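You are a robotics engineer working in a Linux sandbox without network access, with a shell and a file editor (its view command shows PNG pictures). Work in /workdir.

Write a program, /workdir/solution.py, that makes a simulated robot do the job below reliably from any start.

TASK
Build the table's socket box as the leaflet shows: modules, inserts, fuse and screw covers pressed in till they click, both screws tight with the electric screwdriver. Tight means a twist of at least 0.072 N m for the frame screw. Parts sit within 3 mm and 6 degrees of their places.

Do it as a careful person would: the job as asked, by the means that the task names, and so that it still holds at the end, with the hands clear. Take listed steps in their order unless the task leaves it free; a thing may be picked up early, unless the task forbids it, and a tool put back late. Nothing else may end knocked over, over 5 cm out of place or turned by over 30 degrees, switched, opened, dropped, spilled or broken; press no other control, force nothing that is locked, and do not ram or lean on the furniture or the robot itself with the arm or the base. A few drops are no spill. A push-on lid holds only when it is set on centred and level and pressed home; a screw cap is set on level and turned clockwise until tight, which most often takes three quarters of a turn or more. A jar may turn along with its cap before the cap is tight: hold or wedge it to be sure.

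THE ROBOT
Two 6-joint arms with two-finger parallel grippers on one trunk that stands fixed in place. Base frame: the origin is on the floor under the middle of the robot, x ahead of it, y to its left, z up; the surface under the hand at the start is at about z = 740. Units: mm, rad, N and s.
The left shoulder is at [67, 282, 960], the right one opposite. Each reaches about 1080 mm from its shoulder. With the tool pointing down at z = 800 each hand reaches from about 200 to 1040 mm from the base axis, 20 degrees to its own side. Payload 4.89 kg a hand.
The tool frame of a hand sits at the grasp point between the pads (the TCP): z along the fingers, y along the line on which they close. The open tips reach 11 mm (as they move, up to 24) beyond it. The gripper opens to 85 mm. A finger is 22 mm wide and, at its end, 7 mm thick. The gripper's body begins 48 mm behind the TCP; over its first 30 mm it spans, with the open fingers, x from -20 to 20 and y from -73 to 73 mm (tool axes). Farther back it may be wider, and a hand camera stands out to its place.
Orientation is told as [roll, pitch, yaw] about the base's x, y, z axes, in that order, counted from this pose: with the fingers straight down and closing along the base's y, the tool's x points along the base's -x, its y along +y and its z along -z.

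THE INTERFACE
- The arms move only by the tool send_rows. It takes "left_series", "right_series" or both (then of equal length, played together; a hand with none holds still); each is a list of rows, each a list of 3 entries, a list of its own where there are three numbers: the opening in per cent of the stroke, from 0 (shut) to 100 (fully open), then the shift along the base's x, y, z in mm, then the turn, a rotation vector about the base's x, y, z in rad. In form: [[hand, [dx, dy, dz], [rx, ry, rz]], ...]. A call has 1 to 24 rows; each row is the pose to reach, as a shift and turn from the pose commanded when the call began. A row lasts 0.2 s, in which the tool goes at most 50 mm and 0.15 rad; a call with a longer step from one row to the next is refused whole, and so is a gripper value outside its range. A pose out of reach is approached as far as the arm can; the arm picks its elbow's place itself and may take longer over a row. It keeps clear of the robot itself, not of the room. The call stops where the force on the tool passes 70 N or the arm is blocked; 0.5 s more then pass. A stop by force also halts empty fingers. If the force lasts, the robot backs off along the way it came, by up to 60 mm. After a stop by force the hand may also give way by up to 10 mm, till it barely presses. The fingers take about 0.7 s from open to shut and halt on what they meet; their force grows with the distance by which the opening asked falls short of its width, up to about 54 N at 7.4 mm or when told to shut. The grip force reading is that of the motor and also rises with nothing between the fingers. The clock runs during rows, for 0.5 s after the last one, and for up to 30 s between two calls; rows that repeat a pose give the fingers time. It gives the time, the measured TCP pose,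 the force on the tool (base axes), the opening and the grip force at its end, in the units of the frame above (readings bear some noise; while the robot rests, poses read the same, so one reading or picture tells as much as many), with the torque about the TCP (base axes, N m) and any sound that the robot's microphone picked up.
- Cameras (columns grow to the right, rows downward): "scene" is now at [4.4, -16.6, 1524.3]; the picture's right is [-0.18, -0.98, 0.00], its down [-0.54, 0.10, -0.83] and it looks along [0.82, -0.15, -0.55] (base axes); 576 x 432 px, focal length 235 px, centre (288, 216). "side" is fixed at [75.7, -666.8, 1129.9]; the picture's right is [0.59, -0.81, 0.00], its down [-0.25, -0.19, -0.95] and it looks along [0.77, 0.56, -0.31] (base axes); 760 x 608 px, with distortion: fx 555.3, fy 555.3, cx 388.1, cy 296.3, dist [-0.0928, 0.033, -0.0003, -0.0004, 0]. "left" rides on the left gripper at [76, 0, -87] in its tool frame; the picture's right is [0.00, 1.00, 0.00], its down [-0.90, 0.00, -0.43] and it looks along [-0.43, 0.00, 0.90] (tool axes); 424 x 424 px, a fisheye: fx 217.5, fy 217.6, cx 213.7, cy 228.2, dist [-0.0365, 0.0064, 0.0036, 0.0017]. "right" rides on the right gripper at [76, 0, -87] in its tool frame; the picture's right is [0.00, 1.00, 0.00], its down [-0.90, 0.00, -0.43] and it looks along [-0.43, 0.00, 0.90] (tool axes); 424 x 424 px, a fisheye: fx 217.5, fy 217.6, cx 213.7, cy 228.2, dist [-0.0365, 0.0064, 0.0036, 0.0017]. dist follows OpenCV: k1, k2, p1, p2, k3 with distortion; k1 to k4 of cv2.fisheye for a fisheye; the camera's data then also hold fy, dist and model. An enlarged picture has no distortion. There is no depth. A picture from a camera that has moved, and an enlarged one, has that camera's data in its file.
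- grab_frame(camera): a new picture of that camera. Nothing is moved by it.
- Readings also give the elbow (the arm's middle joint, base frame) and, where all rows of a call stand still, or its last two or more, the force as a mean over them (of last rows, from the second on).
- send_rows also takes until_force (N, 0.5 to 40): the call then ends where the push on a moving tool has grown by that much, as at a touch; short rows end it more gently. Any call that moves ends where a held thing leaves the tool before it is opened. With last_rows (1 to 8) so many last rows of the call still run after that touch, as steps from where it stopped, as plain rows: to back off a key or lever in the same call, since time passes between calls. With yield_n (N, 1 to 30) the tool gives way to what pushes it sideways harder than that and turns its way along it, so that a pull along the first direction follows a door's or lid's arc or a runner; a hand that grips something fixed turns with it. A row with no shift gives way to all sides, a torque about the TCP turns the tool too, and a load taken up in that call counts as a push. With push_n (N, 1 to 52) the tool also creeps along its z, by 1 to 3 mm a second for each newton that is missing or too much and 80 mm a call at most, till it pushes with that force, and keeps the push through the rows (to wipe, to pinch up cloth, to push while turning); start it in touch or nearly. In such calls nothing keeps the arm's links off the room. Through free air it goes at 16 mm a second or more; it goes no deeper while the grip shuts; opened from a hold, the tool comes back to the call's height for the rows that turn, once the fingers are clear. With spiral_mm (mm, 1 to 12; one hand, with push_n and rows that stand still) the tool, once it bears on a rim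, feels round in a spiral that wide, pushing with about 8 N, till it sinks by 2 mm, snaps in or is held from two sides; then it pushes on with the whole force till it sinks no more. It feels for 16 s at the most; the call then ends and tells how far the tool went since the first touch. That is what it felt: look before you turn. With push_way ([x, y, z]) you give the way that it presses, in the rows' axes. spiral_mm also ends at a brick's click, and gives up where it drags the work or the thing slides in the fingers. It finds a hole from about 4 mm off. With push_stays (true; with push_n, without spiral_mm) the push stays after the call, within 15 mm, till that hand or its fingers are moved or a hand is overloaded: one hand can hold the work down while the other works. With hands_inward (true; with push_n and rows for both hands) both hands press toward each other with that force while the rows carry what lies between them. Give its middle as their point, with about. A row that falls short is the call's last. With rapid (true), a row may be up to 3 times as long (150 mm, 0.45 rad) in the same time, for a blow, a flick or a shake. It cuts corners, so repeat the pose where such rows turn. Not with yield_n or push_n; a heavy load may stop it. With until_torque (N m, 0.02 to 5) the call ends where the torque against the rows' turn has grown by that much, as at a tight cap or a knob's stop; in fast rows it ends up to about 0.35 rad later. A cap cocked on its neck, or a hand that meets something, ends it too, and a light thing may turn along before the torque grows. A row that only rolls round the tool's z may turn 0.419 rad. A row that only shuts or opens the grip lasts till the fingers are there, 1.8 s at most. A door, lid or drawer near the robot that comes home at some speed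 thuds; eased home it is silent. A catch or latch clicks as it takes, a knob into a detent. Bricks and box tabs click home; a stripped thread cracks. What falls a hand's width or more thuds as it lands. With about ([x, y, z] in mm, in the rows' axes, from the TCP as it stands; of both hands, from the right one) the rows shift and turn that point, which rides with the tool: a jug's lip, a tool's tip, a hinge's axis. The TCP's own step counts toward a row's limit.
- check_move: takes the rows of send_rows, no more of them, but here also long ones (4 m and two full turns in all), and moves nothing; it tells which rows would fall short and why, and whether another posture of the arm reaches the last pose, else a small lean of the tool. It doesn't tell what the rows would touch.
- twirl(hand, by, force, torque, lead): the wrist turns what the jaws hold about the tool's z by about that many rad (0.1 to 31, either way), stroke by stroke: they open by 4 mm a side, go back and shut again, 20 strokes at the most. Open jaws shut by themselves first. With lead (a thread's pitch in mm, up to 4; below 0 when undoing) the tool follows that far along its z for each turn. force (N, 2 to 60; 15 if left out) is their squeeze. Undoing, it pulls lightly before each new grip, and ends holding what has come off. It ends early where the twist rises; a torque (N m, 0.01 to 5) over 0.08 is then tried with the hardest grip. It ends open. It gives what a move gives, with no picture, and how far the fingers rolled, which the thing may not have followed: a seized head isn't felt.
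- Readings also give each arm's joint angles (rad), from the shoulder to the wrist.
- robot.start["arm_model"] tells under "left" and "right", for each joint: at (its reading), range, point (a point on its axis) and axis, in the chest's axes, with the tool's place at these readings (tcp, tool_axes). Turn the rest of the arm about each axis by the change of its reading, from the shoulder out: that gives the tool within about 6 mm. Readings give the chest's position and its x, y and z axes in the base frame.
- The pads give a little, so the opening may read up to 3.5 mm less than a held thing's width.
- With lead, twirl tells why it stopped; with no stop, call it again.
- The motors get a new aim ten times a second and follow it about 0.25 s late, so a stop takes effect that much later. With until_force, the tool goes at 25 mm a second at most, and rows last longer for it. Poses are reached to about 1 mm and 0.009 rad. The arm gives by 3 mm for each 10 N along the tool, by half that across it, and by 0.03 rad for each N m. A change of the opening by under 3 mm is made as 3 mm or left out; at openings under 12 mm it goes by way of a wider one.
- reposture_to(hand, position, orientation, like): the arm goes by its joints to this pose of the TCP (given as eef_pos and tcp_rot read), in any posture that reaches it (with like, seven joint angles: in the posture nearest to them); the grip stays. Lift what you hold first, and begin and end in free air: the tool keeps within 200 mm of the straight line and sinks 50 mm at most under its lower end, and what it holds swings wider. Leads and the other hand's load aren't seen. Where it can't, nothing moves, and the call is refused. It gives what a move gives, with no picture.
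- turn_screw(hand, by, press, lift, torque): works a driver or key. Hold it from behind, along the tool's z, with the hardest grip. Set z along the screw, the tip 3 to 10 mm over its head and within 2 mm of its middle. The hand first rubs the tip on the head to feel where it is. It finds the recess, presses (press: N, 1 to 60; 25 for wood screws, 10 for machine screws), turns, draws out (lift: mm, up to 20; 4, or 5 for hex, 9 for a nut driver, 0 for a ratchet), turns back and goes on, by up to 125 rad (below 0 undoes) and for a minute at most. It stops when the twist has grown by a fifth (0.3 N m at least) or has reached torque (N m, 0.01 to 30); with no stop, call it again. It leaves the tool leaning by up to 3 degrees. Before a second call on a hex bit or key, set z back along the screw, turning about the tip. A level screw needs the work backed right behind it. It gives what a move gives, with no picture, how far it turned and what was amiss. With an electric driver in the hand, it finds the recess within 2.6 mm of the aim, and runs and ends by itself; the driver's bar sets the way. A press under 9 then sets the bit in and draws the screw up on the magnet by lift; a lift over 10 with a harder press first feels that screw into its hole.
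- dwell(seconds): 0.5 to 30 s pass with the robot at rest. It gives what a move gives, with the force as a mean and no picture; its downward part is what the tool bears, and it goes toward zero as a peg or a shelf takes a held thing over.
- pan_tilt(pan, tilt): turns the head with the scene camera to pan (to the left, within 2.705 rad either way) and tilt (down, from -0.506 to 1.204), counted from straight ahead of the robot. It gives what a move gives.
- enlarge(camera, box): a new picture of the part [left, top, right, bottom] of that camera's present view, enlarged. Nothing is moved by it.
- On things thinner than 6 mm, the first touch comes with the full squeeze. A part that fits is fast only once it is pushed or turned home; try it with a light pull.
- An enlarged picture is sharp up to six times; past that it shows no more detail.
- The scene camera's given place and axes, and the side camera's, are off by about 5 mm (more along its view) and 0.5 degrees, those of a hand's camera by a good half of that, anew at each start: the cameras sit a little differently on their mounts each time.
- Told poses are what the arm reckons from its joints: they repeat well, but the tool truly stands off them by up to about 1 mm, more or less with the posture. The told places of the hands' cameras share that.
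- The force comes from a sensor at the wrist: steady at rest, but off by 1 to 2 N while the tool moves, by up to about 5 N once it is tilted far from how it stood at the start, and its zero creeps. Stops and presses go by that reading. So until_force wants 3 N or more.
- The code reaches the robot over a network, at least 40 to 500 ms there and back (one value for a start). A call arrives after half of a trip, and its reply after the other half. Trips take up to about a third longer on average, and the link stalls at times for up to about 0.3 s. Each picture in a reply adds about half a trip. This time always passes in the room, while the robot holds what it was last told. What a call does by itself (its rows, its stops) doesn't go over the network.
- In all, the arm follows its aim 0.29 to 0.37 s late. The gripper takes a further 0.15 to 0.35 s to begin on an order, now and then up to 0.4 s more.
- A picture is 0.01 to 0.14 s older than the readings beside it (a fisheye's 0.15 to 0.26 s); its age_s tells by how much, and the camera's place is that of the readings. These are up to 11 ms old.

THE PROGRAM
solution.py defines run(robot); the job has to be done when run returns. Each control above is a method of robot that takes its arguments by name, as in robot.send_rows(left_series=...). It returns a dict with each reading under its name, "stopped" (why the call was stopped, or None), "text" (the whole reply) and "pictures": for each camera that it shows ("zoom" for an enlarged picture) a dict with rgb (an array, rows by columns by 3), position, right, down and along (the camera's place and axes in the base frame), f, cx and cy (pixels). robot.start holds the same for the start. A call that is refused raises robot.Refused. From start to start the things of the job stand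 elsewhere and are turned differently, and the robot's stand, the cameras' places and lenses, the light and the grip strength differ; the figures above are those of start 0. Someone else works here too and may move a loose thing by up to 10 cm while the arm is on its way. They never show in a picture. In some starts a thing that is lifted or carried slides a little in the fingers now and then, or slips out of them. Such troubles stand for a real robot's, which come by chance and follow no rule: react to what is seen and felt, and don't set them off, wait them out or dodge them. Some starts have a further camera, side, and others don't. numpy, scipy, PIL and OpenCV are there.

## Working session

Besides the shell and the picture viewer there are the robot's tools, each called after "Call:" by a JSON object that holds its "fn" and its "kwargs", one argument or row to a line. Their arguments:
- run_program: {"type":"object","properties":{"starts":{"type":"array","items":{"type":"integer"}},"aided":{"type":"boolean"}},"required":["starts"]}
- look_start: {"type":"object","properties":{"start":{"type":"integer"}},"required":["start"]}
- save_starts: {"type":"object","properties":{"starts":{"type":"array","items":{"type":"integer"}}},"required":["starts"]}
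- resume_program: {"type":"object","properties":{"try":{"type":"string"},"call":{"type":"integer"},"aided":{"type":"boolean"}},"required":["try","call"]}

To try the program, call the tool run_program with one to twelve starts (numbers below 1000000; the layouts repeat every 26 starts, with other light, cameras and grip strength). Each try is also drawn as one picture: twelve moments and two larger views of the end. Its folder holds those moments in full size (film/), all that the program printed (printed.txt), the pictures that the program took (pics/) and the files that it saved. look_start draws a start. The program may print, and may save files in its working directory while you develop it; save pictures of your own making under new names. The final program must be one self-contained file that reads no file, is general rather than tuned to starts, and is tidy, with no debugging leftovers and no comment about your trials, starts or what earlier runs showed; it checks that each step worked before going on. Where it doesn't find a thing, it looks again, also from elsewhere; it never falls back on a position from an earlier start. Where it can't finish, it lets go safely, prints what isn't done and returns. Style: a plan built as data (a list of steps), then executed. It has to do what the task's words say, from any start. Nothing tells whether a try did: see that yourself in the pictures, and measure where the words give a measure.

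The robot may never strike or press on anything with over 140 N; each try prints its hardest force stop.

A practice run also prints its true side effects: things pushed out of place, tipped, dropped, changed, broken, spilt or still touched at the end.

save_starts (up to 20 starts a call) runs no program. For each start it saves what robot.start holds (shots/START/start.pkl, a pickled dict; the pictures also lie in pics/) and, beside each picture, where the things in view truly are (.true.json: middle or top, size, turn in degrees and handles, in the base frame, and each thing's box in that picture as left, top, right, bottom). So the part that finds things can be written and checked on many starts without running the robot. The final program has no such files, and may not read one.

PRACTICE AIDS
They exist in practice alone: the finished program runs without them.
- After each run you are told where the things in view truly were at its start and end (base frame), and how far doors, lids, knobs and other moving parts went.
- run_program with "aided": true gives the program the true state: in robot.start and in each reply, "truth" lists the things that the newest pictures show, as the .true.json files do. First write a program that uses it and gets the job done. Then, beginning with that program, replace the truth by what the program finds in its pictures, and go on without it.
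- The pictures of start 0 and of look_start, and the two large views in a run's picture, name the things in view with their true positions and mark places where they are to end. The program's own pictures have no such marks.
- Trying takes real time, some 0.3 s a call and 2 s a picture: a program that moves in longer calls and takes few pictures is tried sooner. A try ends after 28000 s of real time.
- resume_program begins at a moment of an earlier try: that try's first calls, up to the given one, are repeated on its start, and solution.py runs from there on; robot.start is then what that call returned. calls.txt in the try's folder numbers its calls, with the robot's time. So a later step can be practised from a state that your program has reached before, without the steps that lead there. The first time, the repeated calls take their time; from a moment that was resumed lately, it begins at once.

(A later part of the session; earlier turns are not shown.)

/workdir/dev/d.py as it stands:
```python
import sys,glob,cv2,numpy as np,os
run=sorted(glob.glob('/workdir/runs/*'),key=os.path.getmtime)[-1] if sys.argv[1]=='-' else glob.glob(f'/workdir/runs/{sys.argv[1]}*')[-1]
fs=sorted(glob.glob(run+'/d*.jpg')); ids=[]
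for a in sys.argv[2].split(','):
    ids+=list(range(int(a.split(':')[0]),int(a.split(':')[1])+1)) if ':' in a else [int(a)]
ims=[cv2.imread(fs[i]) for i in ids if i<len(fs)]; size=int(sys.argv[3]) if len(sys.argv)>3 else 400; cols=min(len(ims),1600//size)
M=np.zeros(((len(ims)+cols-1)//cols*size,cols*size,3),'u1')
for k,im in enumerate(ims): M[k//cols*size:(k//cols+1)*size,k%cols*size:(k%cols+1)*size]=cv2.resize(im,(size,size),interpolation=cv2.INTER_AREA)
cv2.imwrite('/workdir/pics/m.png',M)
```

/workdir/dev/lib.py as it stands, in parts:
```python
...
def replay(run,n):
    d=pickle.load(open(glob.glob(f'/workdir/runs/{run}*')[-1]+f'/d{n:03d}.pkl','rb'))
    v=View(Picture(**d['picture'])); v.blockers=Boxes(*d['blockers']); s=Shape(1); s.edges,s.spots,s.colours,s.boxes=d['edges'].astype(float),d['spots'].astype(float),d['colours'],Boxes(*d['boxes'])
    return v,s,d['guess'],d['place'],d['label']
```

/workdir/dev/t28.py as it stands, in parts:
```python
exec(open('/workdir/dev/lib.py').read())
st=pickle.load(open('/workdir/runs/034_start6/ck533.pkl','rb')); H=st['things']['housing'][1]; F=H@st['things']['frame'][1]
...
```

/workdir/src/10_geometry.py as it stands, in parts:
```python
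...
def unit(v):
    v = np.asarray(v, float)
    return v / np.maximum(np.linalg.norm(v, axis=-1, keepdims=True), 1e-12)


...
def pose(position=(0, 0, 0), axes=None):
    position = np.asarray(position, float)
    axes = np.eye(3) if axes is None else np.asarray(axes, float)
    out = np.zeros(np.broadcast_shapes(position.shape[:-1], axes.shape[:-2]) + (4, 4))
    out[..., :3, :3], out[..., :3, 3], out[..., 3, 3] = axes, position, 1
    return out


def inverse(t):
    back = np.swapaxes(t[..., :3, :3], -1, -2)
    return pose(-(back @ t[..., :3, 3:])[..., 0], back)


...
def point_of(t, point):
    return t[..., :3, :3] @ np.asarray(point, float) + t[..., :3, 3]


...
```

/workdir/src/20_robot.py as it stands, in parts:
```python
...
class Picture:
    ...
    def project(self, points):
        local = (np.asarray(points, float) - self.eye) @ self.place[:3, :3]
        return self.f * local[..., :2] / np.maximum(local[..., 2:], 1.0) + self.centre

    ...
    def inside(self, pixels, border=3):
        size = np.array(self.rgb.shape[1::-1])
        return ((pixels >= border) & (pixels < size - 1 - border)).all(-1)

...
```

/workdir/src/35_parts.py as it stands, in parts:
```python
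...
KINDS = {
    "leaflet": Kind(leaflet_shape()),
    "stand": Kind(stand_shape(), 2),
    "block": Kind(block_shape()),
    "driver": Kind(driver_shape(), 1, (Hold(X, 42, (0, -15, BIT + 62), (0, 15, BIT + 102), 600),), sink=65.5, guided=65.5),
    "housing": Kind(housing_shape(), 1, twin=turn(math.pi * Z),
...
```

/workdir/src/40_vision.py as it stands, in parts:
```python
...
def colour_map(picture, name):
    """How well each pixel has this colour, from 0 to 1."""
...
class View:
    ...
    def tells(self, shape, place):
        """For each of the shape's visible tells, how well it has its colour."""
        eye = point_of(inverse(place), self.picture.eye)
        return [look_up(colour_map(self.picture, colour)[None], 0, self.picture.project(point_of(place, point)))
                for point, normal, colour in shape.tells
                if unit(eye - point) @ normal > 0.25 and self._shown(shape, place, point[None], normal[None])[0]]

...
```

Call:
{"fn": "run_program", "kwargs": {
  "starts": [0,1,2,3],
  "aided": true
}}

```text
start 0: the program ran to its end; ended at 343 s after 184 calls; force stops 0; side effects: none; picture: runs/045_start0/film.png
truly, at the start (base frame, mm): socket box housing middle [987.0, -77.0, 760.0], turned -95.0 degrees; power inlet middle [835.0, -59.0, 753.0], turned -32.0 degrees; cable grommet middle [756.0, -573.0, 753.0], turned 95.0 degrees; trim frame middle [739.0, -15.0, 745.0], turned 94.0 degrees; switch module middle [884.0, 390.0, 763.0], turned 163.0 degrees; mains module middle [977.0, 240.0, 762.0], turned -78.0 degrees; mains module middle [743.0, 226.0, 762.0], turned 15.0 degrees; charger module middle [861.0, 144.0, 762.0], turned -120.0 degrees; grey jack carrier middle [883.0, 301.0, 762.0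], turned 140.0 degrees; beige jack carrier middle [831.0, 57.0, 762.0], turned -72.0 degrees; blue network insert middle [721.0, -269.0, 747.0], turned 81.0 degrees; yellow network insert middle [763.0, -361.0, 747.0], turned 108.0 degrees; purple video insert middle [852.0, -436.0, 747.0], turned -57.0 degrees; green audio insert middle [732.0, -472.0, 747.0], turned -11.0 degrees; fuse carrier middle [738.0, -308.0, 746.0], turned -164.0 degrees; frame screw middle [933.0, -551.0, 743.0], turned 106.0 degrees
truly, at the end (base frame, mm): socket box housing middle [987.0, -77.0, 760.0], turned -95.0 degrees; power inlet middle [1003.0, 96.0, 767.0], turned 85.0 degrees; cable grommet middle [971.0, -250.0, 767.0], turned -95.0 degrees; trim frame middle [739.0, -15.0, 745.0], turned 94.0 degrees; switch module middle [998.0, 45.0, 791.0], turned -96.0 degrees; mains module middle [977.0, 240.0, 762.0], turned -78.0 degrees; mains module middle [743.0, 226.0, 762.0], turned 15.0 degrees; charger module middle [861.0, 144.0, 762.0], turned -120.0 degrees; grey jack carrier middle [883.0, 301.0, 762.0], turned 140.0 degrees; beige jack carrier middle [831.0, 57.0, 762.0], turned -72.0 degrees; blue network insert middle [721.0, -269.0, 747.0], turned 81.0 degrees; yellow network insert middle [763.0, -361.0, 747.0], turned 108.0 degrees; purple video insert middle [852.0, -436.0, 747.0], turned -57.0 degrees; green audio insert middle [732.0, -472.0, 747.0], turned -11.0 degrees; fuse carrier middle [738.0, -308.0, 746.0], turned -164.0 degrees; frame screw middle [933.0, -551.0, 743.0], turned 106.0 degrees
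fit in the switch: no finger gets to the switch
fit in the switch: no finger gets to the switch
fit in the switch: no finger gets to the switch

start 1: the program ran to its end; ended at 369 s after 198 calls; force stops 0; side effects: none; picture: runs/045_start1/film.png
truly, at the start (base frame, mm): socket box housing middle [838.0, 114.0, 760.0], turned -73.0 degrees; power inlet middle [759.0, -202.0, 753.0], turned 50.0 degrees; cable grommet middle [769.0, -131.0, 753.0], turned 24.0 degrees; trim frame middle [709.0, 85.0, 745.0], turned -90.0 degrees; switch module middle [763.0, 510.0, 763.0], turned 108.0 degrees; mains module middle [659.0, 315.0, 762.0], turned 109.0 degrees; mains module middle [671.0, 445.0, 762.0], turned -25.0 degrees; charger module middle [996.0, 367.0, 762.0], turned -53.0 degrees; grey jack carrier middle [862.0, 379.0, 762.0], turned -30.0 degrees; beige jack carrier middle [767.0, 409.0, 762.0], turned 137.0 degrees; blue network insert middle [973.0, 6.0, 747.0], turned 124.0 degrees; yellow network insert middle [749.0, -269.0, 747.0], turned -126.0 degrees; purple video insert middle [723.0, -143.0, 747.0], turned -74.0 degrees; green audio insert middle [647.0, 62.0, 747.0], turned 107.0 degrees; fuse carrier middle [806.0, -379.0, 746.0], turned 56.0 degrees; frame screw middle [849.0, -93.0, 744.0], turned -140.0 degrees
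truly, at the end (base frame, mm): socket box housing middle [839.0, 114.0, 760.0], turned -73.0 degrees; power inlet middle [888.0, -52.0, 767.0], turned -73.0 degrees; cable grommet middle [789.0, 280.0, 767.0], turned 106.0 degrees; trim frame middle [709.0, 85.0, 745.0], turned -90.0 degrees; switch module middle [874.0, -3.0, 771.0], turned 107.0 degrees; mains module middle [659.0, 315.0, 762.0], turned 109.0 degrees; mains module middle [671.0, 445.0, 762.0], turned -25.0 degrees; charger module middle [996.0, 367.0, 762.0], turned -53.0 degrees; grey jack carrier middle [862.0, 379.0, 762.0], turned -30.0 degrees; beige jack carrier middle [767.0, 409.0, 762.0], turned 137.0 degrees; blue network insert middle [973.0, 6.0, 747.0], turned 124.0 degrees; yellow network insert middle [749.0, -269.0, 747.0], turned -126.0 degrees; purple video insert middle [723.0, -143.0, 747.0], turned -74.0 degrees; green audio insert middle [647.0, 62.0, 747.0], turned 107.0 degrees; fuse carrier middle [806.0, -379.0, 746.0], turned 56.0 degrees; frame screw middle [849.0, -93.0, 744.0], turned -140.0 degrees
fit in the switch: the switch does not go home
fit in the switch: the switch does not go home
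fit in the switch: the switch does not go home

start 2: the program ran to its end; ended at 861 s after 430 calls; force stops 0; side effects: none; picture: runs/045_start2/film.png
truly, at the start (base frame, mm): socket box housing middle [809.0, -59.0, 760.0], turned -87.0 degrees; power inlet middle [946.0, -172.0, 753.0], turned 34.0 degrees; cable grommet middle [816.0, -545.0, 753.0], turned 95.0 degrees; trim frame middle [710.0, -100.0, 745.0], turned -90.0 degrees; switch module middle [726.0, 185.0, 763.0], turned -118.0 degrees; mains module middle [962.0, 56.0, 762.0], turned -17.0 degrees; mains module middle [793.0, 338.0, 762.0], turned 81.0 degrees; charger module middle [1004.0, 316.0, 762.0], turned -125.0 degrees; grey jack carrier middle [800.0, 234.0, 762.0], turned 92.0 degrees; beige jack carrier middle [952.0, -23.0, 762.0], turned -5.0 degrees; blue network insert middle [658.0, -595.0, 747.0], turned -86.0 degrees; yellow network insert middle [652.0, -146.0, 747.0], turned 46.0 degrees; purple video insert middle [653.0, -259.0, 747.0], turned 77.0 degrees; green audio insert middle [707.0, -419.0, 747.0], turned 54.0 degrees; fuse carrier middle [805.0, -494.0, 746.0], turned -163.0 degrees; frame screw middle [645.0, -45.0, 744.0], turned 137.0 degrees
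truly, at the end (base frame, mm): socket box housing middle [809.0, -58.0, 760.0], turned -87.0 degrees; power inlet middle [798.0, 115.0, 767.0], turned 93.0 degrees; cable grommet middle [819.0, -231.0, 767.0], turned -87.0 degrees; trim frame middle [710.0, -100.0, 745.0], turned -90.0 degrees; switch module middle [801.0, 64.0, 771.0], turned -87.0 degrees; mains module middle [804.0, 16.0, 770.0], turned -87.0 degrees; mains module middle [807.0, -33.0, 770.0], turned -87.0 degrees; charger module middle [810.0, -82.0, 770.0], turned -87.0 degrees; grey jack carrier middle [813.0, -131.0, 770.0], turned -87.0 degrees; beige jack carrier middle [830.0, 185.0, 762.0], turned -107.0 degrees; blue network insert middle [735.0, 169.0, 753.0], turned 92.0 degrees; yellow network insert middle [652.0, -146.0, 747.0], turned 46.0 degrees; purple video insert middle [640.0, -83.0, 748.0], turned -16.0 degrees; green audio insert middle [707.0, -419.0, 747.0], turned 54.0 degrees; fuse carrier middle [805.0, -494.0, 746.0], turned -163.0 degrees; frame screw middle [645.0, -45.0, 744.0], turned 137.0 degrees
fit carrier the beige carrier: the purple insert is not where it was
fit carrier the beige carrier: the right arm did not get through (None)
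fit carrier the beige carrier: the right arm finds no free way

start 3: the program ran to its end; ended at 230 s after 118 calls; force stops 0; side effects: none; picture: runs/045_start3/film.png
truly, at the start (base frame, mm): socket box housing middle [865.0, 67.0, 760.0], turned 86.0 degrees; power inlet middle [690.0, -316.0, 753.0], turned 99.0 degrees; cable grommet middle [985.0, 26.0, 753.0], turned 126.0 degrees; trim frame middle [715.0, 81.0, 745.0], turned -88.0 degrees; switch module middle [811.0, 404.0, 763.0], turned -111.0 degrees; mains module middle [670.0, 369.0, 762.0], turned 57.0 degrees; mains module middle [774.0, 576.0, 762.0], turned 11.0 degrees; charger module middle [826.0, 322.0, 762.0], turned 136.0 degrees; grey jack carrier middle [953.0, 323.0, 762.0], turned 33.0 degrees; beige jack carrier middle [1043.0, 446.0, 762.0], turned -47.0 degrees; blue network insert middle [929.0, -354.0, 747.0], turned 39.0 degrees; yellow network insert middle [933.0, -297.0, 747.0], turned 155.0 degrees; purple video insert middle [732.0, -137.0, 747.0], turned 151.0 degrees; green audio insert middle [787.0, -41.0, 747.0], turned 177.0 degrees; fuse carrier middle [652.0, -88.0, 746.0], turned -141.0 degrees; frame screw middle [957.0, -16.0, 744.0], turned -31.0 degrees
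truly, at the end (base frame, mm): socket box housing middle [865.0, 67.0, 760.0], turned 86.0 degrees; power inlet middle [717.0, -251.0, 748.0], turned 179.0 degrees; cable grommet middle [985.0, 26.0, 753.0], turned 126.0 degrees; trim frame middle [715.0, 81.0, 745.0], turned -88.0 degrees; switch module middle [811.0, 404.0, 763.0], turned -111.0 degrees; mains module middle [670.0, 369.0, 762.0], turned 57.0 degrees; mains module middle [774.0, 576.0, 762.0], turned 11.0 degrees; charger module middle [826.0, 322.0, 762.0], turned 136.0 degrees; grey jack carrier middle [953.0, 323.0, 762.0], turned 33.0 degrees; beige jack carrier middle [1043.0, 446.0, 762.0], turned -47.0 degrees; blue network insert middle [929.0, -354.0, 747.0], turned 39.0 degrees; yellow network insert middle [933.0, -297.0, 747.0], turned 155.0 degrees; purple video insert middle [732.0, -137.0, 747.0], turned 151.0 degrees; green audio insert middle [787.0, -41.0, 747.0], turned 177.0 degrees; fuse carrier middle [652.0, -88.0, 746.0], turned -141.0 degrees; frame screw middle [957.0, -16.0, 744.0], turned -31.0 degrees
fit in the inlet: the right arm did not get through (stopped in row 15 (right hand): the held thing left the tool; the commanded pose is now the measured one)
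fit in the inlet: there is no place to see the inlet from
fit in the inlet: the fingers missed the inlet
```

```bash
cd /workdir && for s in 0 1 3; do echo == $s; grep -v '^      ' runs/045_start$s/trace.txt | cut -c1-150 | tail -n 32; done
```

```text
== 0
inlet: l w17 -31>-30 c1.7
  #5 confirm inlet 0.92 [ 0.   0.8 -0.6]
  take: touched None floor 11.8 force [-1.  0.  2.]
  take: width 16.8 force [-1.  1.  2.] seat [-0.5 -0.2 -0.4]
  #6 held 0.89 [-0.6 -0.  -0.4] -0.0 true-est [-0.1 -0.2  0.1] tilt 0/0
  #7 confirm housing 0.89 [-0.9 -0.2 -0.2]
  line up [-0.69  0.01 -0.98] 0.006
  in: touched True sunk 1.6 of 10.4 force [-0. -0.  1.] 
  push 0: sunk 9.6 moved [ 0.1 -0.3 -8. ]  
  press left lean 30: first -0.1, at 20 N -0.3 [-4.  1. 20.] 
ck 81 2 fit in the grommet
  #8 inspect grommet 0.95 [ 0.  -0.7 -0.3] true-est [ 0.1 -0.3  0.3] tilt 0/0
grommet: r w17 -15>-15 c0.5
  #9 confirm grommet 0.95 [ 0.5  0.3 -0.8]
  take: touched None floor 12.2 force [ 0.  0. -1.]
  take: width 16.8 force [ 0.  0. -1.] seat [ 0.3 -0.4 -0.3]
  #10 held 0.91 [ 0.2 -0.1  0.1] 0.0 true-est [-0.3  0.1  0.8] tilt 1/0
  #11 confirm housing 0.84 [-1.2 -0.3 -0.3]
  line up [-0.04  0.38  0.48] 0.009
  in: touched False sunk 10.9 of 11.4 force [ 2. -0.  2.] 
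  press right lean 15: first -0.6, at 20 N -0.8 [-3. -2. 19.] 
ck 108 3 fit in the switch
  #12 inspect switch 0.89 [ 0.2  0.  -0.4] true-est [ 0.6 -0.6  1.4] tilt 0/1
switch: l w45 -30>-30 c1.4
  #13 confirm switch 0.86 [ 0.5 -0.5 -0.5]
  take: touched None floor 27.8 force [-1.  2.  0.]
  take: width 44.9 force [-0.  1.  0.] seat [0.3 0.1 0.3]
  #14 held 0.72 [0.1 0.  0.1] 0.0 true-est [-0.5 -1.1  2.1] tilt 0/0
  #15 confirm housing 0.85 [ 0.6  0.7 -0.2]
  line up [ 0.24  0.63 -0.04] 0.006
  in: touched True sunk 12.7 of 26.1 force [ 0. -0.  2.] 
ck 184 end
== 1
  take: touched None floor 14.6 force [0. 0. 0.]
  take: width 16.7 force [0. 1. 1.] seat [-0.2  0.2 -0.2]
  #3 held 0.92 [-0.2 -0.  -0.2] 0.0 true-est [0.3 0.2 1. ] tilt 0/0
  #4 confirm housing 0.93 [-0.2 -0.1 -0.3]
  line up [ 0.68 -0.03 -0.24] 0.006
  in: touched False sunk 14.5 of 14.1 force [0. 0. 0.] 
  press right lean 15: first -0.5, at 20 N -0.6 [-5. -1. 20.] 
ck 61 2 fit in the grommet
  #5 inspect grommet 0.90 [-1.   0.4  0.1] true-est [ 1.   0.2 -0.1] tilt 0/0
grommet: l w17 0>0 c0.3
  #6 confirm grommet 0.94 [ 0.3 -0.1 -1. ]
  take: touched None floor 14.8 force [-0. -0.  1.]
  take: width 16.7 force [-0. -0.  1.] seat [ 0.2 -0.1 -0.3]
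  #7 held 0.93 [-0.1 -0.1 -0.1] 0.0 true-est [0.  0.1 1.1] tilt 0/0
  #8 confirm housing 0.91 [-0.5 -0.  -0.4]
  line up [ 0.44  0.44 -0.25] 0.006
  in: touched False sunk 14.6 of 14.3 force [0. 0. 1.] 
  press left lean 0: first -0.4, at 20 N -0.5 [-5.  0. 19.] 
ck 87 3 fit in the switch
  #9 inspect switch 0.87 [ 0.5 -0.4 -0. ] true-est [0.5 0.1 1. ] tilt 0/0
switch: l w45 15>15 c0.3
  #10 confirm switch 0.95 [ 0.6 -0.4 -0.4]
  take: touched None floor 28.9 force [ 0. -0.  1.]
  take: width 44.8 force [0. 0. 1.] seat [0.1 0.7 0.1]
  #11 held 0.80 [ 0.2 -0.   0.1] 0.0 true-est [-0.4  0.6  1.7] tilt 0/0
  #12 confirm housing 0.89 [ 0.6 -1.  -0.4]
  line up [ 0.87 -0.52  0.44] 0.003
  in: touched False sunk 26.9 of 26.7 force [ 0. -0.  1.] 
  press left lean 15: first 0.1, at 52 N -0.3 [-13.   4.  53.] 
  press left lean 15: first 0.3, at 52 N -0.6 [-8.  3. 52.] 
  press left lean 15: first 0.2, at 52 N -0.2 [-10.   3.  52.] 
ck 198 end
== 3
  #0 inspect housing 0.75 [ 0.2  0.2 -0.9] true-est [ 1.1 -0.   0.9] tilt 0/0
ck 34 1 fit in the inlet
  #1 inspect inlet 0.90 [ 0.6 -0.3 -1.3] true-est [-0.2  0.4  1.3] tilt 0/0
inlet: r w17 0>0 c0.2
  #2 confirm inlet 0.89 [-0.1  0.1 -1.1]
  take: touched None floor 14.7 force [-0. -1.  1.]
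  take: width 16.8 force [ 0. -1.  1.] seat [ 0.  -0.2  0.1]
found inlet 0.59
  #3 inspect inlet 0.50 [-1.7  0.6  2.3] true-est [-1.   0.4 -7.3] tilt 90/0
inlet: r w17 0>0 c0.2
  #4 confirm inlet 0.59 [-3.8 -1.  -0.8]
  take: touched None floor 15.0 force [ 0. -0.  1.]
  take: width 0.0 force [-1.  0.  5.] seat [-0.2 -0.3  1.4]
ck 118 end
```

```bash
cd /workdir && head -8 runs/045_start1/trace.txt | cut -c1-200; grep -v '^      ' runs/045_start1/trace.txt | head -5;  grep -v '^      ' runs/045_start0/trace.txt | head -12; python3 - <<'EOF'
import cv2,numpy as np
ims=[cv2.resize(cv2.imread(f),(530,530)) for f in ['runs/045_start1/d000.jpg','runs/045_start1/d001.jpg','runs/045_start3/d000.jpg']]
cv2.imwrite('pics/m.png',np.hstack(ims))
EOF
```

```text
      r n2 d[0. 0. 0.] at [ 598.7 -140.3 1007.3] err [0. 0. 0.] [0. 0. 0.] F[ 0.  0. -0.] w85.3   
      l n2 d[0. 0. 0.] at [ 544.4  429.7 1043.1] err [ 0.   0.  -0.1] [0. 0. 0.] F[0. 0. 0.] w85.3   
      l n4 d[-84.4  20.3   6.8] at [ 460.2  450.1 1050.2] err [0.2 0.1 0.2] [0. 0. 0.] F[1. 0. 0.] w85.3   
      r n11 d[ 171.3 -379.7   27.7] at [ 770.  -520.4 1034.6] err [ 0.  -0.4 -0.4] [ 2.  5. -0.] F[-0.  0.  0.] w85.3   
      r n6 d[0.000e+00 2.081e+02 1.000e-01] at [ 769.9 -311.4 1035.2] err [-0.1  0.6  0.2] [-2. -3. -2.] F[ 0.  0. -0.] w85.3   
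      r n6 d[  0.  207.8  -0. ] at [ 770.4 -104.9 1035. ] err [ 0.4 -0.9  0. ] [-2. -2. -0.] F[ 0. -0.  0.] w85.3   
      r n5 d[129.9   0.2   0. ] at [ 899.9 -103.6 1035.1] err [-0.1  0.4  0.1] [0. 2. 0.] F[-0.  0. -0.] w85.3   
      r n6 d[   0.  -208.1   -0. ] at [ 900.1 -311.9 1034.9] err [ 0.1  0.1 -0.1] [2. 2. 0.] F[-0.  1. -0.] w85.3   
  #0 inspect housing 0.71 [ 0.2 -0.1 -0.4] true-est [0.4 0.  0.4] tilt 0/0
ck 34 1 fit in the inlet
  #1 inspect inlet 0.94 [-0.2 -0.  -0.2] true-est [0.4 0.2 0.2] tilt 0/0
inlet: r w17 0>0 c0.4
  #2 confirm inlet 0.83 [-0.2  1.2 -1.2]
  #0 inspect housing 0.81 [1.4 0.5 0.5] true-est [-1.1 -0.7 -0.5] tilt 0/0
bring near housing 1045 > 711 at [ 590. -440.] cost inf
ck 34 1 fit in the inlet
  #1 inspect inlet 0.96 [ 0.  -0.5 -0.2] true-est [ 0.5 -0.3  0.2] tilt 0/0
inlet: r w17 0>0 c3.1 via [846. -40.] z1
  #2 confirm inlet 0.90 [-0.1  0.2 -1.5]
  take: touched None floor 14.2 force [ 0. -0.  1.]
  take: width 16.8 force [ 1. -0.  1.] seat [0.4 0.3 0.5]
  #3 held 0.93 [ 0.2 -0.   0.1] 0.0 true-est [ 0.  -0.6  0.9] tilt 0/0
  set down True -1.0
  #4 inspect inlet 0.95 [ 0.8 -0.9 -0.9] true-est [-1.  -0.1  0.9] tilt 0/1
inlet: l w17 -31>-30 c1.7
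```

View /workdir/pics/m.png

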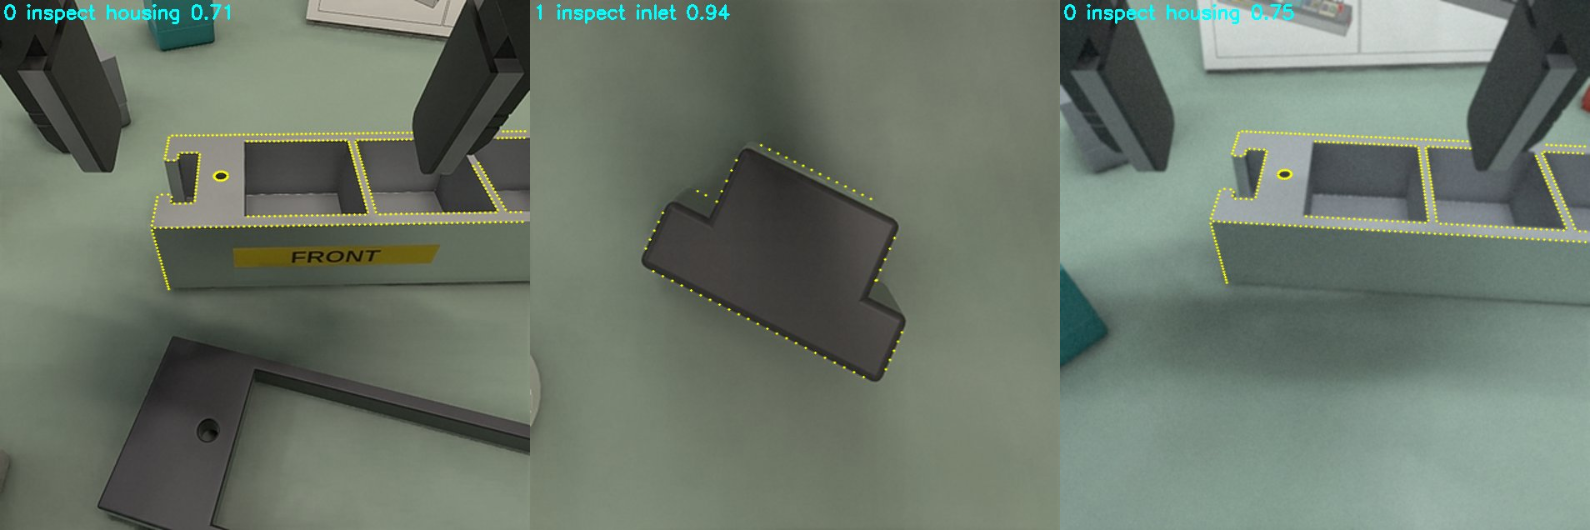

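```bash
cd /workdir && cat > /tmp/t.py <<'EOF'
exec(open('/workdir/dev/lib.py').read())
for run in ('045_start0','045_start1','045_start2','045_start3','020_start6'):
    try: v,s,g,p,l=replay(run,0)
    except Exception as e: print(run,e); continue
    pic=v.picture; colour_map(pic,'yellow'); K=KINDS['housing']
    for P in (p,p@pose(axes=K.twin)):
        eye=point_of(inverse(P),pic.eye)
        for pt,n,c in K.shape.tells:
            if c=='yellow' and unit(eye-pt)@n>0.25:
                q=pic.project(point_of(P,pt)); 
                if pic.inside(q):
                    q=np.rint(q).astype(int); print(run,pt[0],pic.rgb[q[1],q[0]],pic.cache['tint'][q[1],q[0]],round(float(pic.cache['light'][q[1],q[0]]),2),pic.cache['yellow'][q[1],q[0]].round(2))
    print(np.round(v.tells(K.shape,p),2),np.round(v.tells(K.shape,p@pose(axes=K.twin)),2))
EOF
python3 /tmp/t.py
```

```text
045_start0 -139.0 [118 103  18] [ 0.13 -1.62] -0.33 1.0
045_start0 -145.0 [115 101  18] [ 0.12 -1.62] -0.34 1.0
045_start0 -133.0 [113  97  15] [ 0.15 -1.73] -0.38 0.57
045_start0 -87.0 [117 101  18] [ 0.14 -1.6 ] -0.33 1.0
045_start0 -81.0 [114 100  13] [ 0.13 -1.72] -0.34 0.68
045_start0 -75.0 [120 105  19] [ 0.13 -1.59] -0.3 1.0
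[0.   0.   0.43 0.   0.32 0.  ] [1.   1.   0.57 1.   0.68 1.  ]
045_start1 -139.0 [73 62  7] [ 0.11 -1.89] -0.68 0.0
045_start1 -145.0 [74 62  7] [ 0.12 -1.84] -0.66 0.0
045_start1 -133.0 [72 60  6] [ 0.12 -1.9 ] -0.69 0.0
045_start1 -87.0 [76 65  8] [ 0.1  -1.79] -0.62 0.01
045_start1 -81.0 [78 66  7] [ 0.1  -1.87] -0.61 0.0
045_start1 -75.0 [79 68  8] [ 0.1  -1.75] -0.58 0.34
[0.   0.   0.   0.01 0.   0.34] [1.   1.   1.   0.99 1.   0.66]
045_start2 -139.0 [160 138  26] [ 0.13 -1.59] -0.14 1.0
045_start2 -145.0 [161 140  26] [ 0.13 -1.61] -0.14 1.0
045_start2 -133.0 [160 137  25] [ 0.13 -1.59] -0.15 1.0
045_start2 -87.0 [158 135  25] [ 0.14 -1.6 ] -0.16 1.0
045_start2 -81.0 [158 135  25] [ 0.13 -1.59] -0.16 1.0
045_start2 -75.0 [159 136  24] [ 0.13 -1.61] -0.15 1.0
[1. 1. 1. 1. 1. 1.] [0. 0. 0. 0. 0. 0.]
045_start3 -139.0 [60 76 68] [-0.16 -0.13] -0.57 0.0
045_start3 -145.0 [62 75 70] [-0.14 -0.11] -0.56 0.0
045_start3 -133.0 [60 76 69] [-0.15 -0.12] -0.56 0.0
045_start3 -87.0 [72 87 80] [-0.15 -0.12] -0.41 0.0
045_start3 -81.0 [72 91 83] [-0.17 -0.13] -0.38 0.0
045_start3 -75.0 [76 93 87] [-0.16 -0.11] -0.35 0.0
[0. 0. 0. 0. 0. 0.] [1. 1. 1. 1. 1. 1.]
020_start6 -139.0 [111  92  13] [ 0.11 -1.73] -0.4 0.49
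020_start6 -145.0 [115  95  15] [ 0.11 -1.64] -0.37 1.0
020_start6 -133.0 [116  96  14] [ 0.11 -1.69] -0.36 0.81
020_start6 -87.0 [114  96  16] [ 0.1  -1.62] -0.37 1.0
020_start6 -81.0 [113  94  15] [ 0.11 -1.64] -0.38 1.0
020_start6 -75.0 [114  94  14] [ 0.11 -1.64] -0.37 1.0
[0.51 0.   0.19 0.   0.   0.  ] [0.49 1.   0.81 1.   1.   1.  ]
```

```bash
cd /workdir && grep -v '^      ' runs/045_start2/trace.txt | cut -c1-150 | awk '/7 fit carrier/{f=1} f' ; tail -n 12 runs/045_start2/trace.txt | cut -c1-200; grep -n -B3 -A3 'left the tool' runs/045_start3/trace.txt | cut -c1-220
```

```text
ck 200 7 fit carrier the grey carrier
  #29 inspect grey carrier 0.86 [ 1.2  0.1 -0.8] true-est [-0.3  0.6  0.8] tilt 0/1
  #30 inspect blue insert 0.84 [0.5 0.3 0. ] true-est [ 0.2 -1.4 -0.5] tilt 90/90
blue insert: r w17 -30>60 c2.9 via [ 638. -104.] z1
  #31 confirm blue insert 0.86 [-0.   1.2 -0.4]
  take: touched -0.2 floor 3.1 force [1. 0. 1.]
  take: width 16.8 force [0. 1. 0.] seat [ 0.  -0.  -0.1]
  #32 held 0.83 [-1.1  0.   0.4] 0.7 true-est [ 0.4 -0.1 -0.6] tilt 0/1
  set down True 0.4
  #33 inspect blue insert 0.60 [-0.4  0.2 -0.3] true-est [ 1.  -0.7  0.3] tilt 0/1
blue insert: l w15 1>1 c0.2
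  #34 confirm blue insert 0.79 [ 1.2 -0.9 -1.2]
  top touch 0.83
  take: touched None floor 22.3 force [-0.  0.  0.]
  take: width 14.3 force [-0. -0.  0.] seat [-0.  -0.1  0.4]
  #35 held 0.81 [0.1 0.2 0.1] -0.0 true-est [ 0.2 -0.   0.4] tilt 1/1
  #36 confirm grey carrier 0.86 [-0.4 -0.3 -0.5]
  line up [-1.26 -0.4   0.83] 0.020
  #37 held 0.79 [ 0.   0.1 -0. ] 0.0 true-est [0.4 0.6 0.4] tilt 1/0
  #38 confirm grey carrier 0.85 [ 0.   0.2 -0.4]
  line up [-0.06  0.44 -0.02] 0.004
  pocket 809.20 0.42 heard: snap
  #39 held 0.80 [ 0. -0. -0.] 0.0 true-est [0.8 0.4 0.5] tilt 1/0
  #40 confirm grey carrier 0.84 [-0.2  0.4 -0.1]
  line up [-0.34  0.69  0.45] 0.003
  pocket 810.50 1.35 heard: snap
  #41 held 0.69 [0.1 0.  0. ] 0.0 true-est [0.8 0.3 0.1] tilt 1/0
  set down True 0.1
  #42 inspect grey carrier 0.83 [-0.7  0.2 -0.7] true-est [0.9 1.1 0.7] tilt 0/0
grey carrier: l w45 15>15 c0.3
  #43 confirm grey carrier 0.84 [ 1.   0.6 -0.1]
  take: touched None floor 29.3 force [ 0. -1.  0.]
  take: width 44.8 force [-0. -1.  1.] seat [-0.4 -0.2  0.1]
  #44 held 0.80 [-0.1  0.  -0. ] -0.0 true-est [-0.   1.  -0.1] tilt 1/0
  #45 confirm housing 0.95 [-0.1 -0.4  0.6]
  line up [-0.32 -0.89  0.48] 0.005
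  in: touched True sunk 3.5 of 26.9 force [ 0.  1. -1.] 
  push 0: sunk 13.1 moved [-0.4 -0.4 -9.6]  
  press right lean 0: first 17.9, at 40 N -1.6 [-5.  1. 34.] heard: snap
ck 298 8 fit carrier the beige carrier
  #46 inspect beige carrier 0.90 [ 1.4  1.4 -0.7] true-est [ 0.9 -1.9  0.7] tilt 0/0
bring near beige carrier 1007 > 828 at [830. 184.] cost 24
  #47 inspect beige carrier 0.90 [ 0.2  0.1 -0.6] true-est [ 0.7 -2.   0.6] tilt 0/0
beige carrier: l w45 30>30 c0.6
  #48 confirm beige carrier 0.88 [ 0.6 -2.2  0.4]
  take: touched None floor 28.7 force [-1. -1.  1.]
  take: width 44.8 force [-1. -1.  1.] seat [-0.2  0.2 -0.1]
  #49 held 0.85 [-0.3  0.  -0.1] 0.0 true-est [0.  1.5 0. ] tilt 0/0
  set down True 0.2
  #50 inspect beige carrier 0.92 [-0.1 -0.  -0.5] true-est [0.5 1.  0.5] tilt 0/0
  #51 inspect purple insert 0.93 [-0.1 -0.6 -0.2] true-est [ 0.7 -0.2 -0.3] tilt 90/90
purple insert: r w17 -30>60 c2.8 via [ 638. -104.] z1
  #52 confirm purple insert 0.89 [ 0.1 -0.5 -0.8]
  take: touched -0.3 floor 2.6 force [-0.  2.  2.]
  take: width 16.8 force [0. 1. 1.] seat [0.1 0.2 0.2]
  #53 held 0.57 [-0.2 -0.  -0.2] -0.0 true-est [-0.1 -0.3 -0.5] tilt 0/0
  set down True 0.8
  #54 inspect purple insert 0.59 [-0.3 -0.1 -0.4] true-est [ 1.  -0.   0.4] tilt 0/1
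purple insert: l w15 1>0 c0.2
  #55 confirm purple insert 0.46 [14.7 25.7 -0. ]
  #56 inspect beige carrier 0.94 [ 0.7 -0.1 -0.3] true-est [0.4 0.1 0.3] tilt 0/0
  #57 inspect purple insert 0.58 [ 6.5 -2.   0. ] true-est [-6.7  3.1  5.5] tilt 0/90
purple insert: r w17 -30>60 c3.7 via [638. -88.] z1
  #58 confirm purple insert 0.67 [-6.1  3.4  0. ]
  take: touched None floor 6.2 force [0. 1. 1.]
  take: width 14.8 force [0. 1. 2.] seat [-0.1  0.1 -0.1]
  #59 held 0.03 [-0.   0.1 -0. ] -0.0 true-est [ 2.2  4.4 -1.2] tilt 90/0
  set down True -1.7
  #60 inspect purple insert 0.42 [1.1 1.3 0. ] true-est [ 0.9  3.6 -5. ] tilt 90/0
  #61 inspect purple insert 0.48 [-0.5  0.1 -0. ] true-est [ 2.5  4.9 -5. ] tilt 90/0
  #62 inspect purple insert 0.57 [ 2.3  9.7 -0. ] true-est [-0.3 -4.7 -5. ] tilt 90/0
purple insert: r w17 60>-30 c5.4 via [638. -88.] z0
  #63 confirm purple insert 0.51 [ 8.2 -2.1  0. ]
ck 430 end
      r n11 d[-11.4   7.8  -0.5] at [616.4 -72.6 829.7] err [-0.61 -0.38 -0.31] [-0. -1. -3.] F[1. 0. 2.] w25.2   
      r n3 d[ -0.1   0.2 -36.1] at [616.9 -72.4 794. ] err [ 0.09 -0.32  0.14] [-1.  1.  4.] F[2. 1. 2.] w25.2 {'until_force': 9}  
  #63 confirm purple insert 0.51 [ 8.2 -2.1  0. ]
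      r n15 d[ 17.3  -4.8 -40.7] at [622.  -73.  780.7] err [-12.1    3.9   27.54] [ 294. 1049.   -3.] F[2. 0. 2.] w25.2   
      r n11 d[ 12.1  -3.9 -27.5] at [622.8 -73.4 779.4] err [-11.3    3.5   26.24] [ 309. 1023.   10.] F[ 2. -0.  2.] w25.2   
      r n10 d[ 11.3  -3.5 -26.2] at [622.8 -73.4 779.4] err [-11.3    3.5   26.24] [ 316. 1014.   15.] F[2. 0. 2.] w25.2   
      r n10 d[ 11.3  -3.5 -26.2] at [622.8 -73.3 778.6] err [-11.3    3.6   25.44] [ 315. 1014.   16.] F[ 2. -0.  2.] w25.2   
      r n10 d[ 11.3  -3.6 -25.4] at [622.8 -73.3 778.6] err [-11.3    3.6   25.44] [ 324. 1005.   21.] F[2. 0. 2.] w25.2   
      r n10 d[ 11.3  -3.6 -25.4] at [622.7 -73.3 778.6] err [-11.4    3.6   25.44] [332. 996.  26.] F[2. 0. 2.] w25.2   
      r n4 d[ 0.  0. 30.] at [622.6 -73.2 807.7] err [-0.1  0.1 -0.9] [0. 0. 2.] F[2. 0. 1.] w25.2   
      l n2 d[0. 0. 0.] at [ 459.8  450.2 1050.1] err [-0.15  0.15  0.08] [-2.  2.  0.] F[ 0. -0.  0.] w85.1   
ck 430 end
32-      r n1 d[0. 0. 0.] at [ 690.1 -316.2  779.2] err [-0.02  0.1   0.08] [ 2. -0. -0.] F[ 0. -1.  1.] w16.8   
33-  take: width 16.8 force [ 0. -1.  1.] seat [ 0.  -0.2  0.1]
34-      r n3 d[ 0.  0. 10.] at [ 690.1 -316.3  789. ] err [-0.02 -0.02 -0.13] [ 2. -0. -0.] F[-0. -1. -0.] w16.8   
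35:      r n20 d[ 39.8 118.5  45. ] at [ 696.1 -237.6  834. ] err [-33.78 -39.84  -0.11] [  -4.    0. -596.] F[-0. -1. -0.] w0.0  stopped in row 15 (right hand): the held thing left the tool; the commanded pose is now th
36-      r n1 d[0. 0. 0.] at [ 696.  -237.5  834.2] err [-0.1  0.1  0.2] [ 1. -2.  0.] F[-0. -1.  0.] w0.0   
37-      r n4 d[ 0.  0. 30.] at [ 696.3 -237.6  864.3] err [ 0.25 -0.05  0.2 ] [ 0. -1.  0.] F[-0. -0.  0.] w0.0   
38-      l n2 d[0. 0. 0.] at [ 459.9  450.  1049.5] err [-0.05 -0.02 -0.37] [ 0. -2.  2.] F[-0.  0.  0.] w85.3   
```

```bash
cd /workdir && python3 dev/d.py 045_start2 54,55,57,58,59,60,62,63 400
```

```text
(no output)
```

View /workdir/pics/m.png

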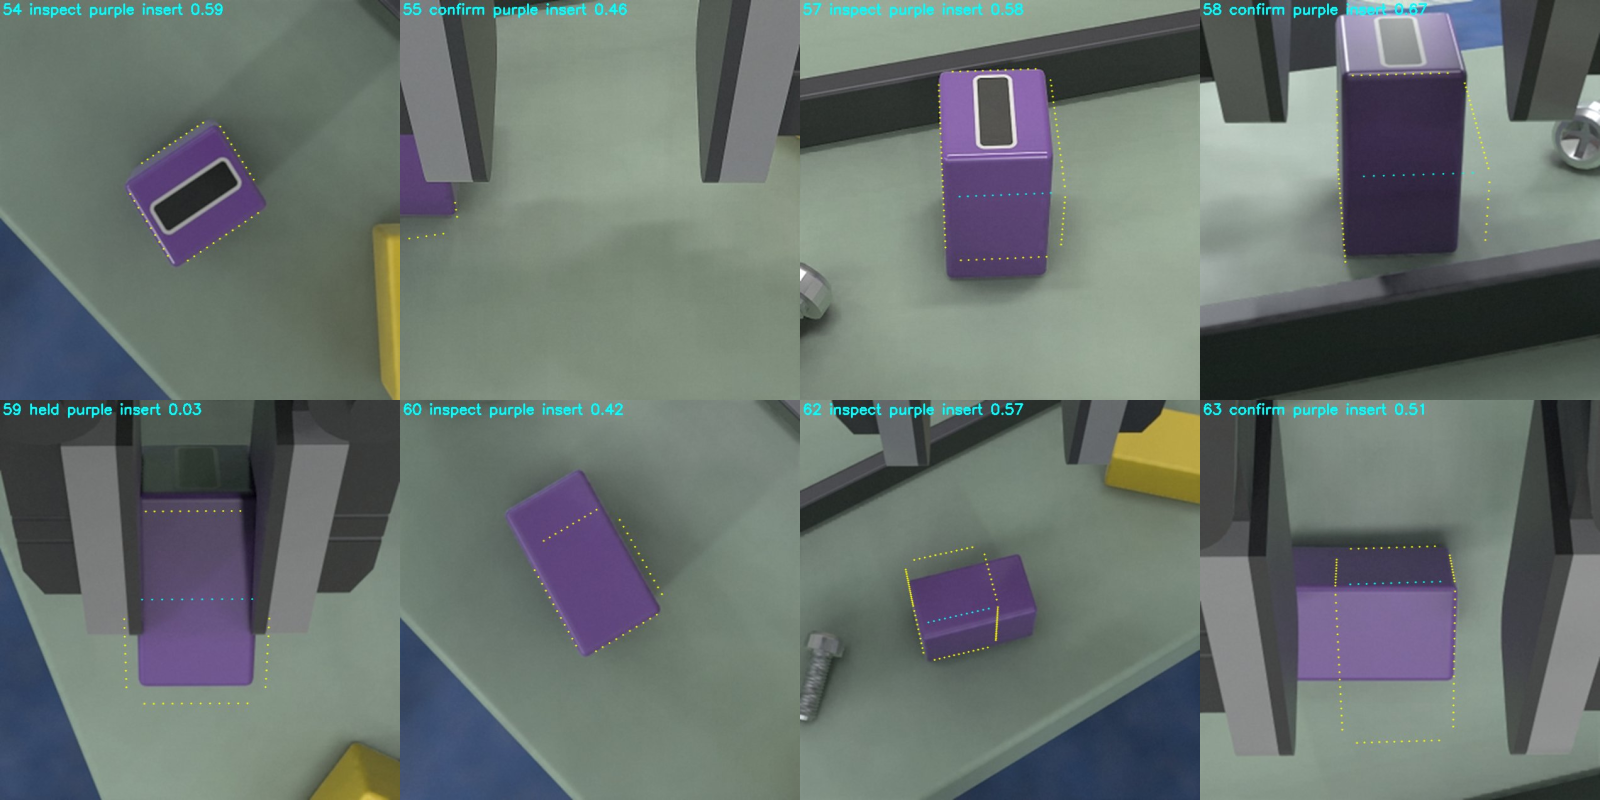

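```bash
cd /workdir && for s in 0 1 2 3; do stat -c '%y %n' runs/045_start$s/solution.py runs/045_start$s/ck34.pkl runs/045_start$s/film.png runs/045_start$s/pics/$(ls runs/045_start$s/pics | head -1); done | cut -c12-19,36-; python3 dev/d.py 045_start3 1,2,3,4 400; nproc; du -sh runs; df -h . | tail -1
```

```text
16:57:14 runs/045_start0/solution.py
16:59:05 runs/045_start0/ck34.pkl
00:00:00 runs/045_start0/film.png
00:00:00 runs/045_start0/pics/000_left.json
16:57:15 runs/045_start1/solution.py
16:59:09 runs/045_start1/ck34.pkl
00:00:00 runs/045_start1/film.png
00:00:00 runs/045_start1/pics/000_left.json
16:57:14 runs/045_start2/solution.py
16:59:06 runs/045_start2/ck34.pkl
00:00:00 runs/045_start2/film.png
00:00:00 runs/045_start2/pics/000_left.json
16:57:14 runs/045_start3/solution.py
16:59:07 runs/045_start3/ck34.pkl
00:00:00 runs/045_start3/film.png
00:00:00 runs/045_start3/pics/000_left.json
2
1.3G	runs
/dev/vda        252G  2.9G   79G   4% /
```

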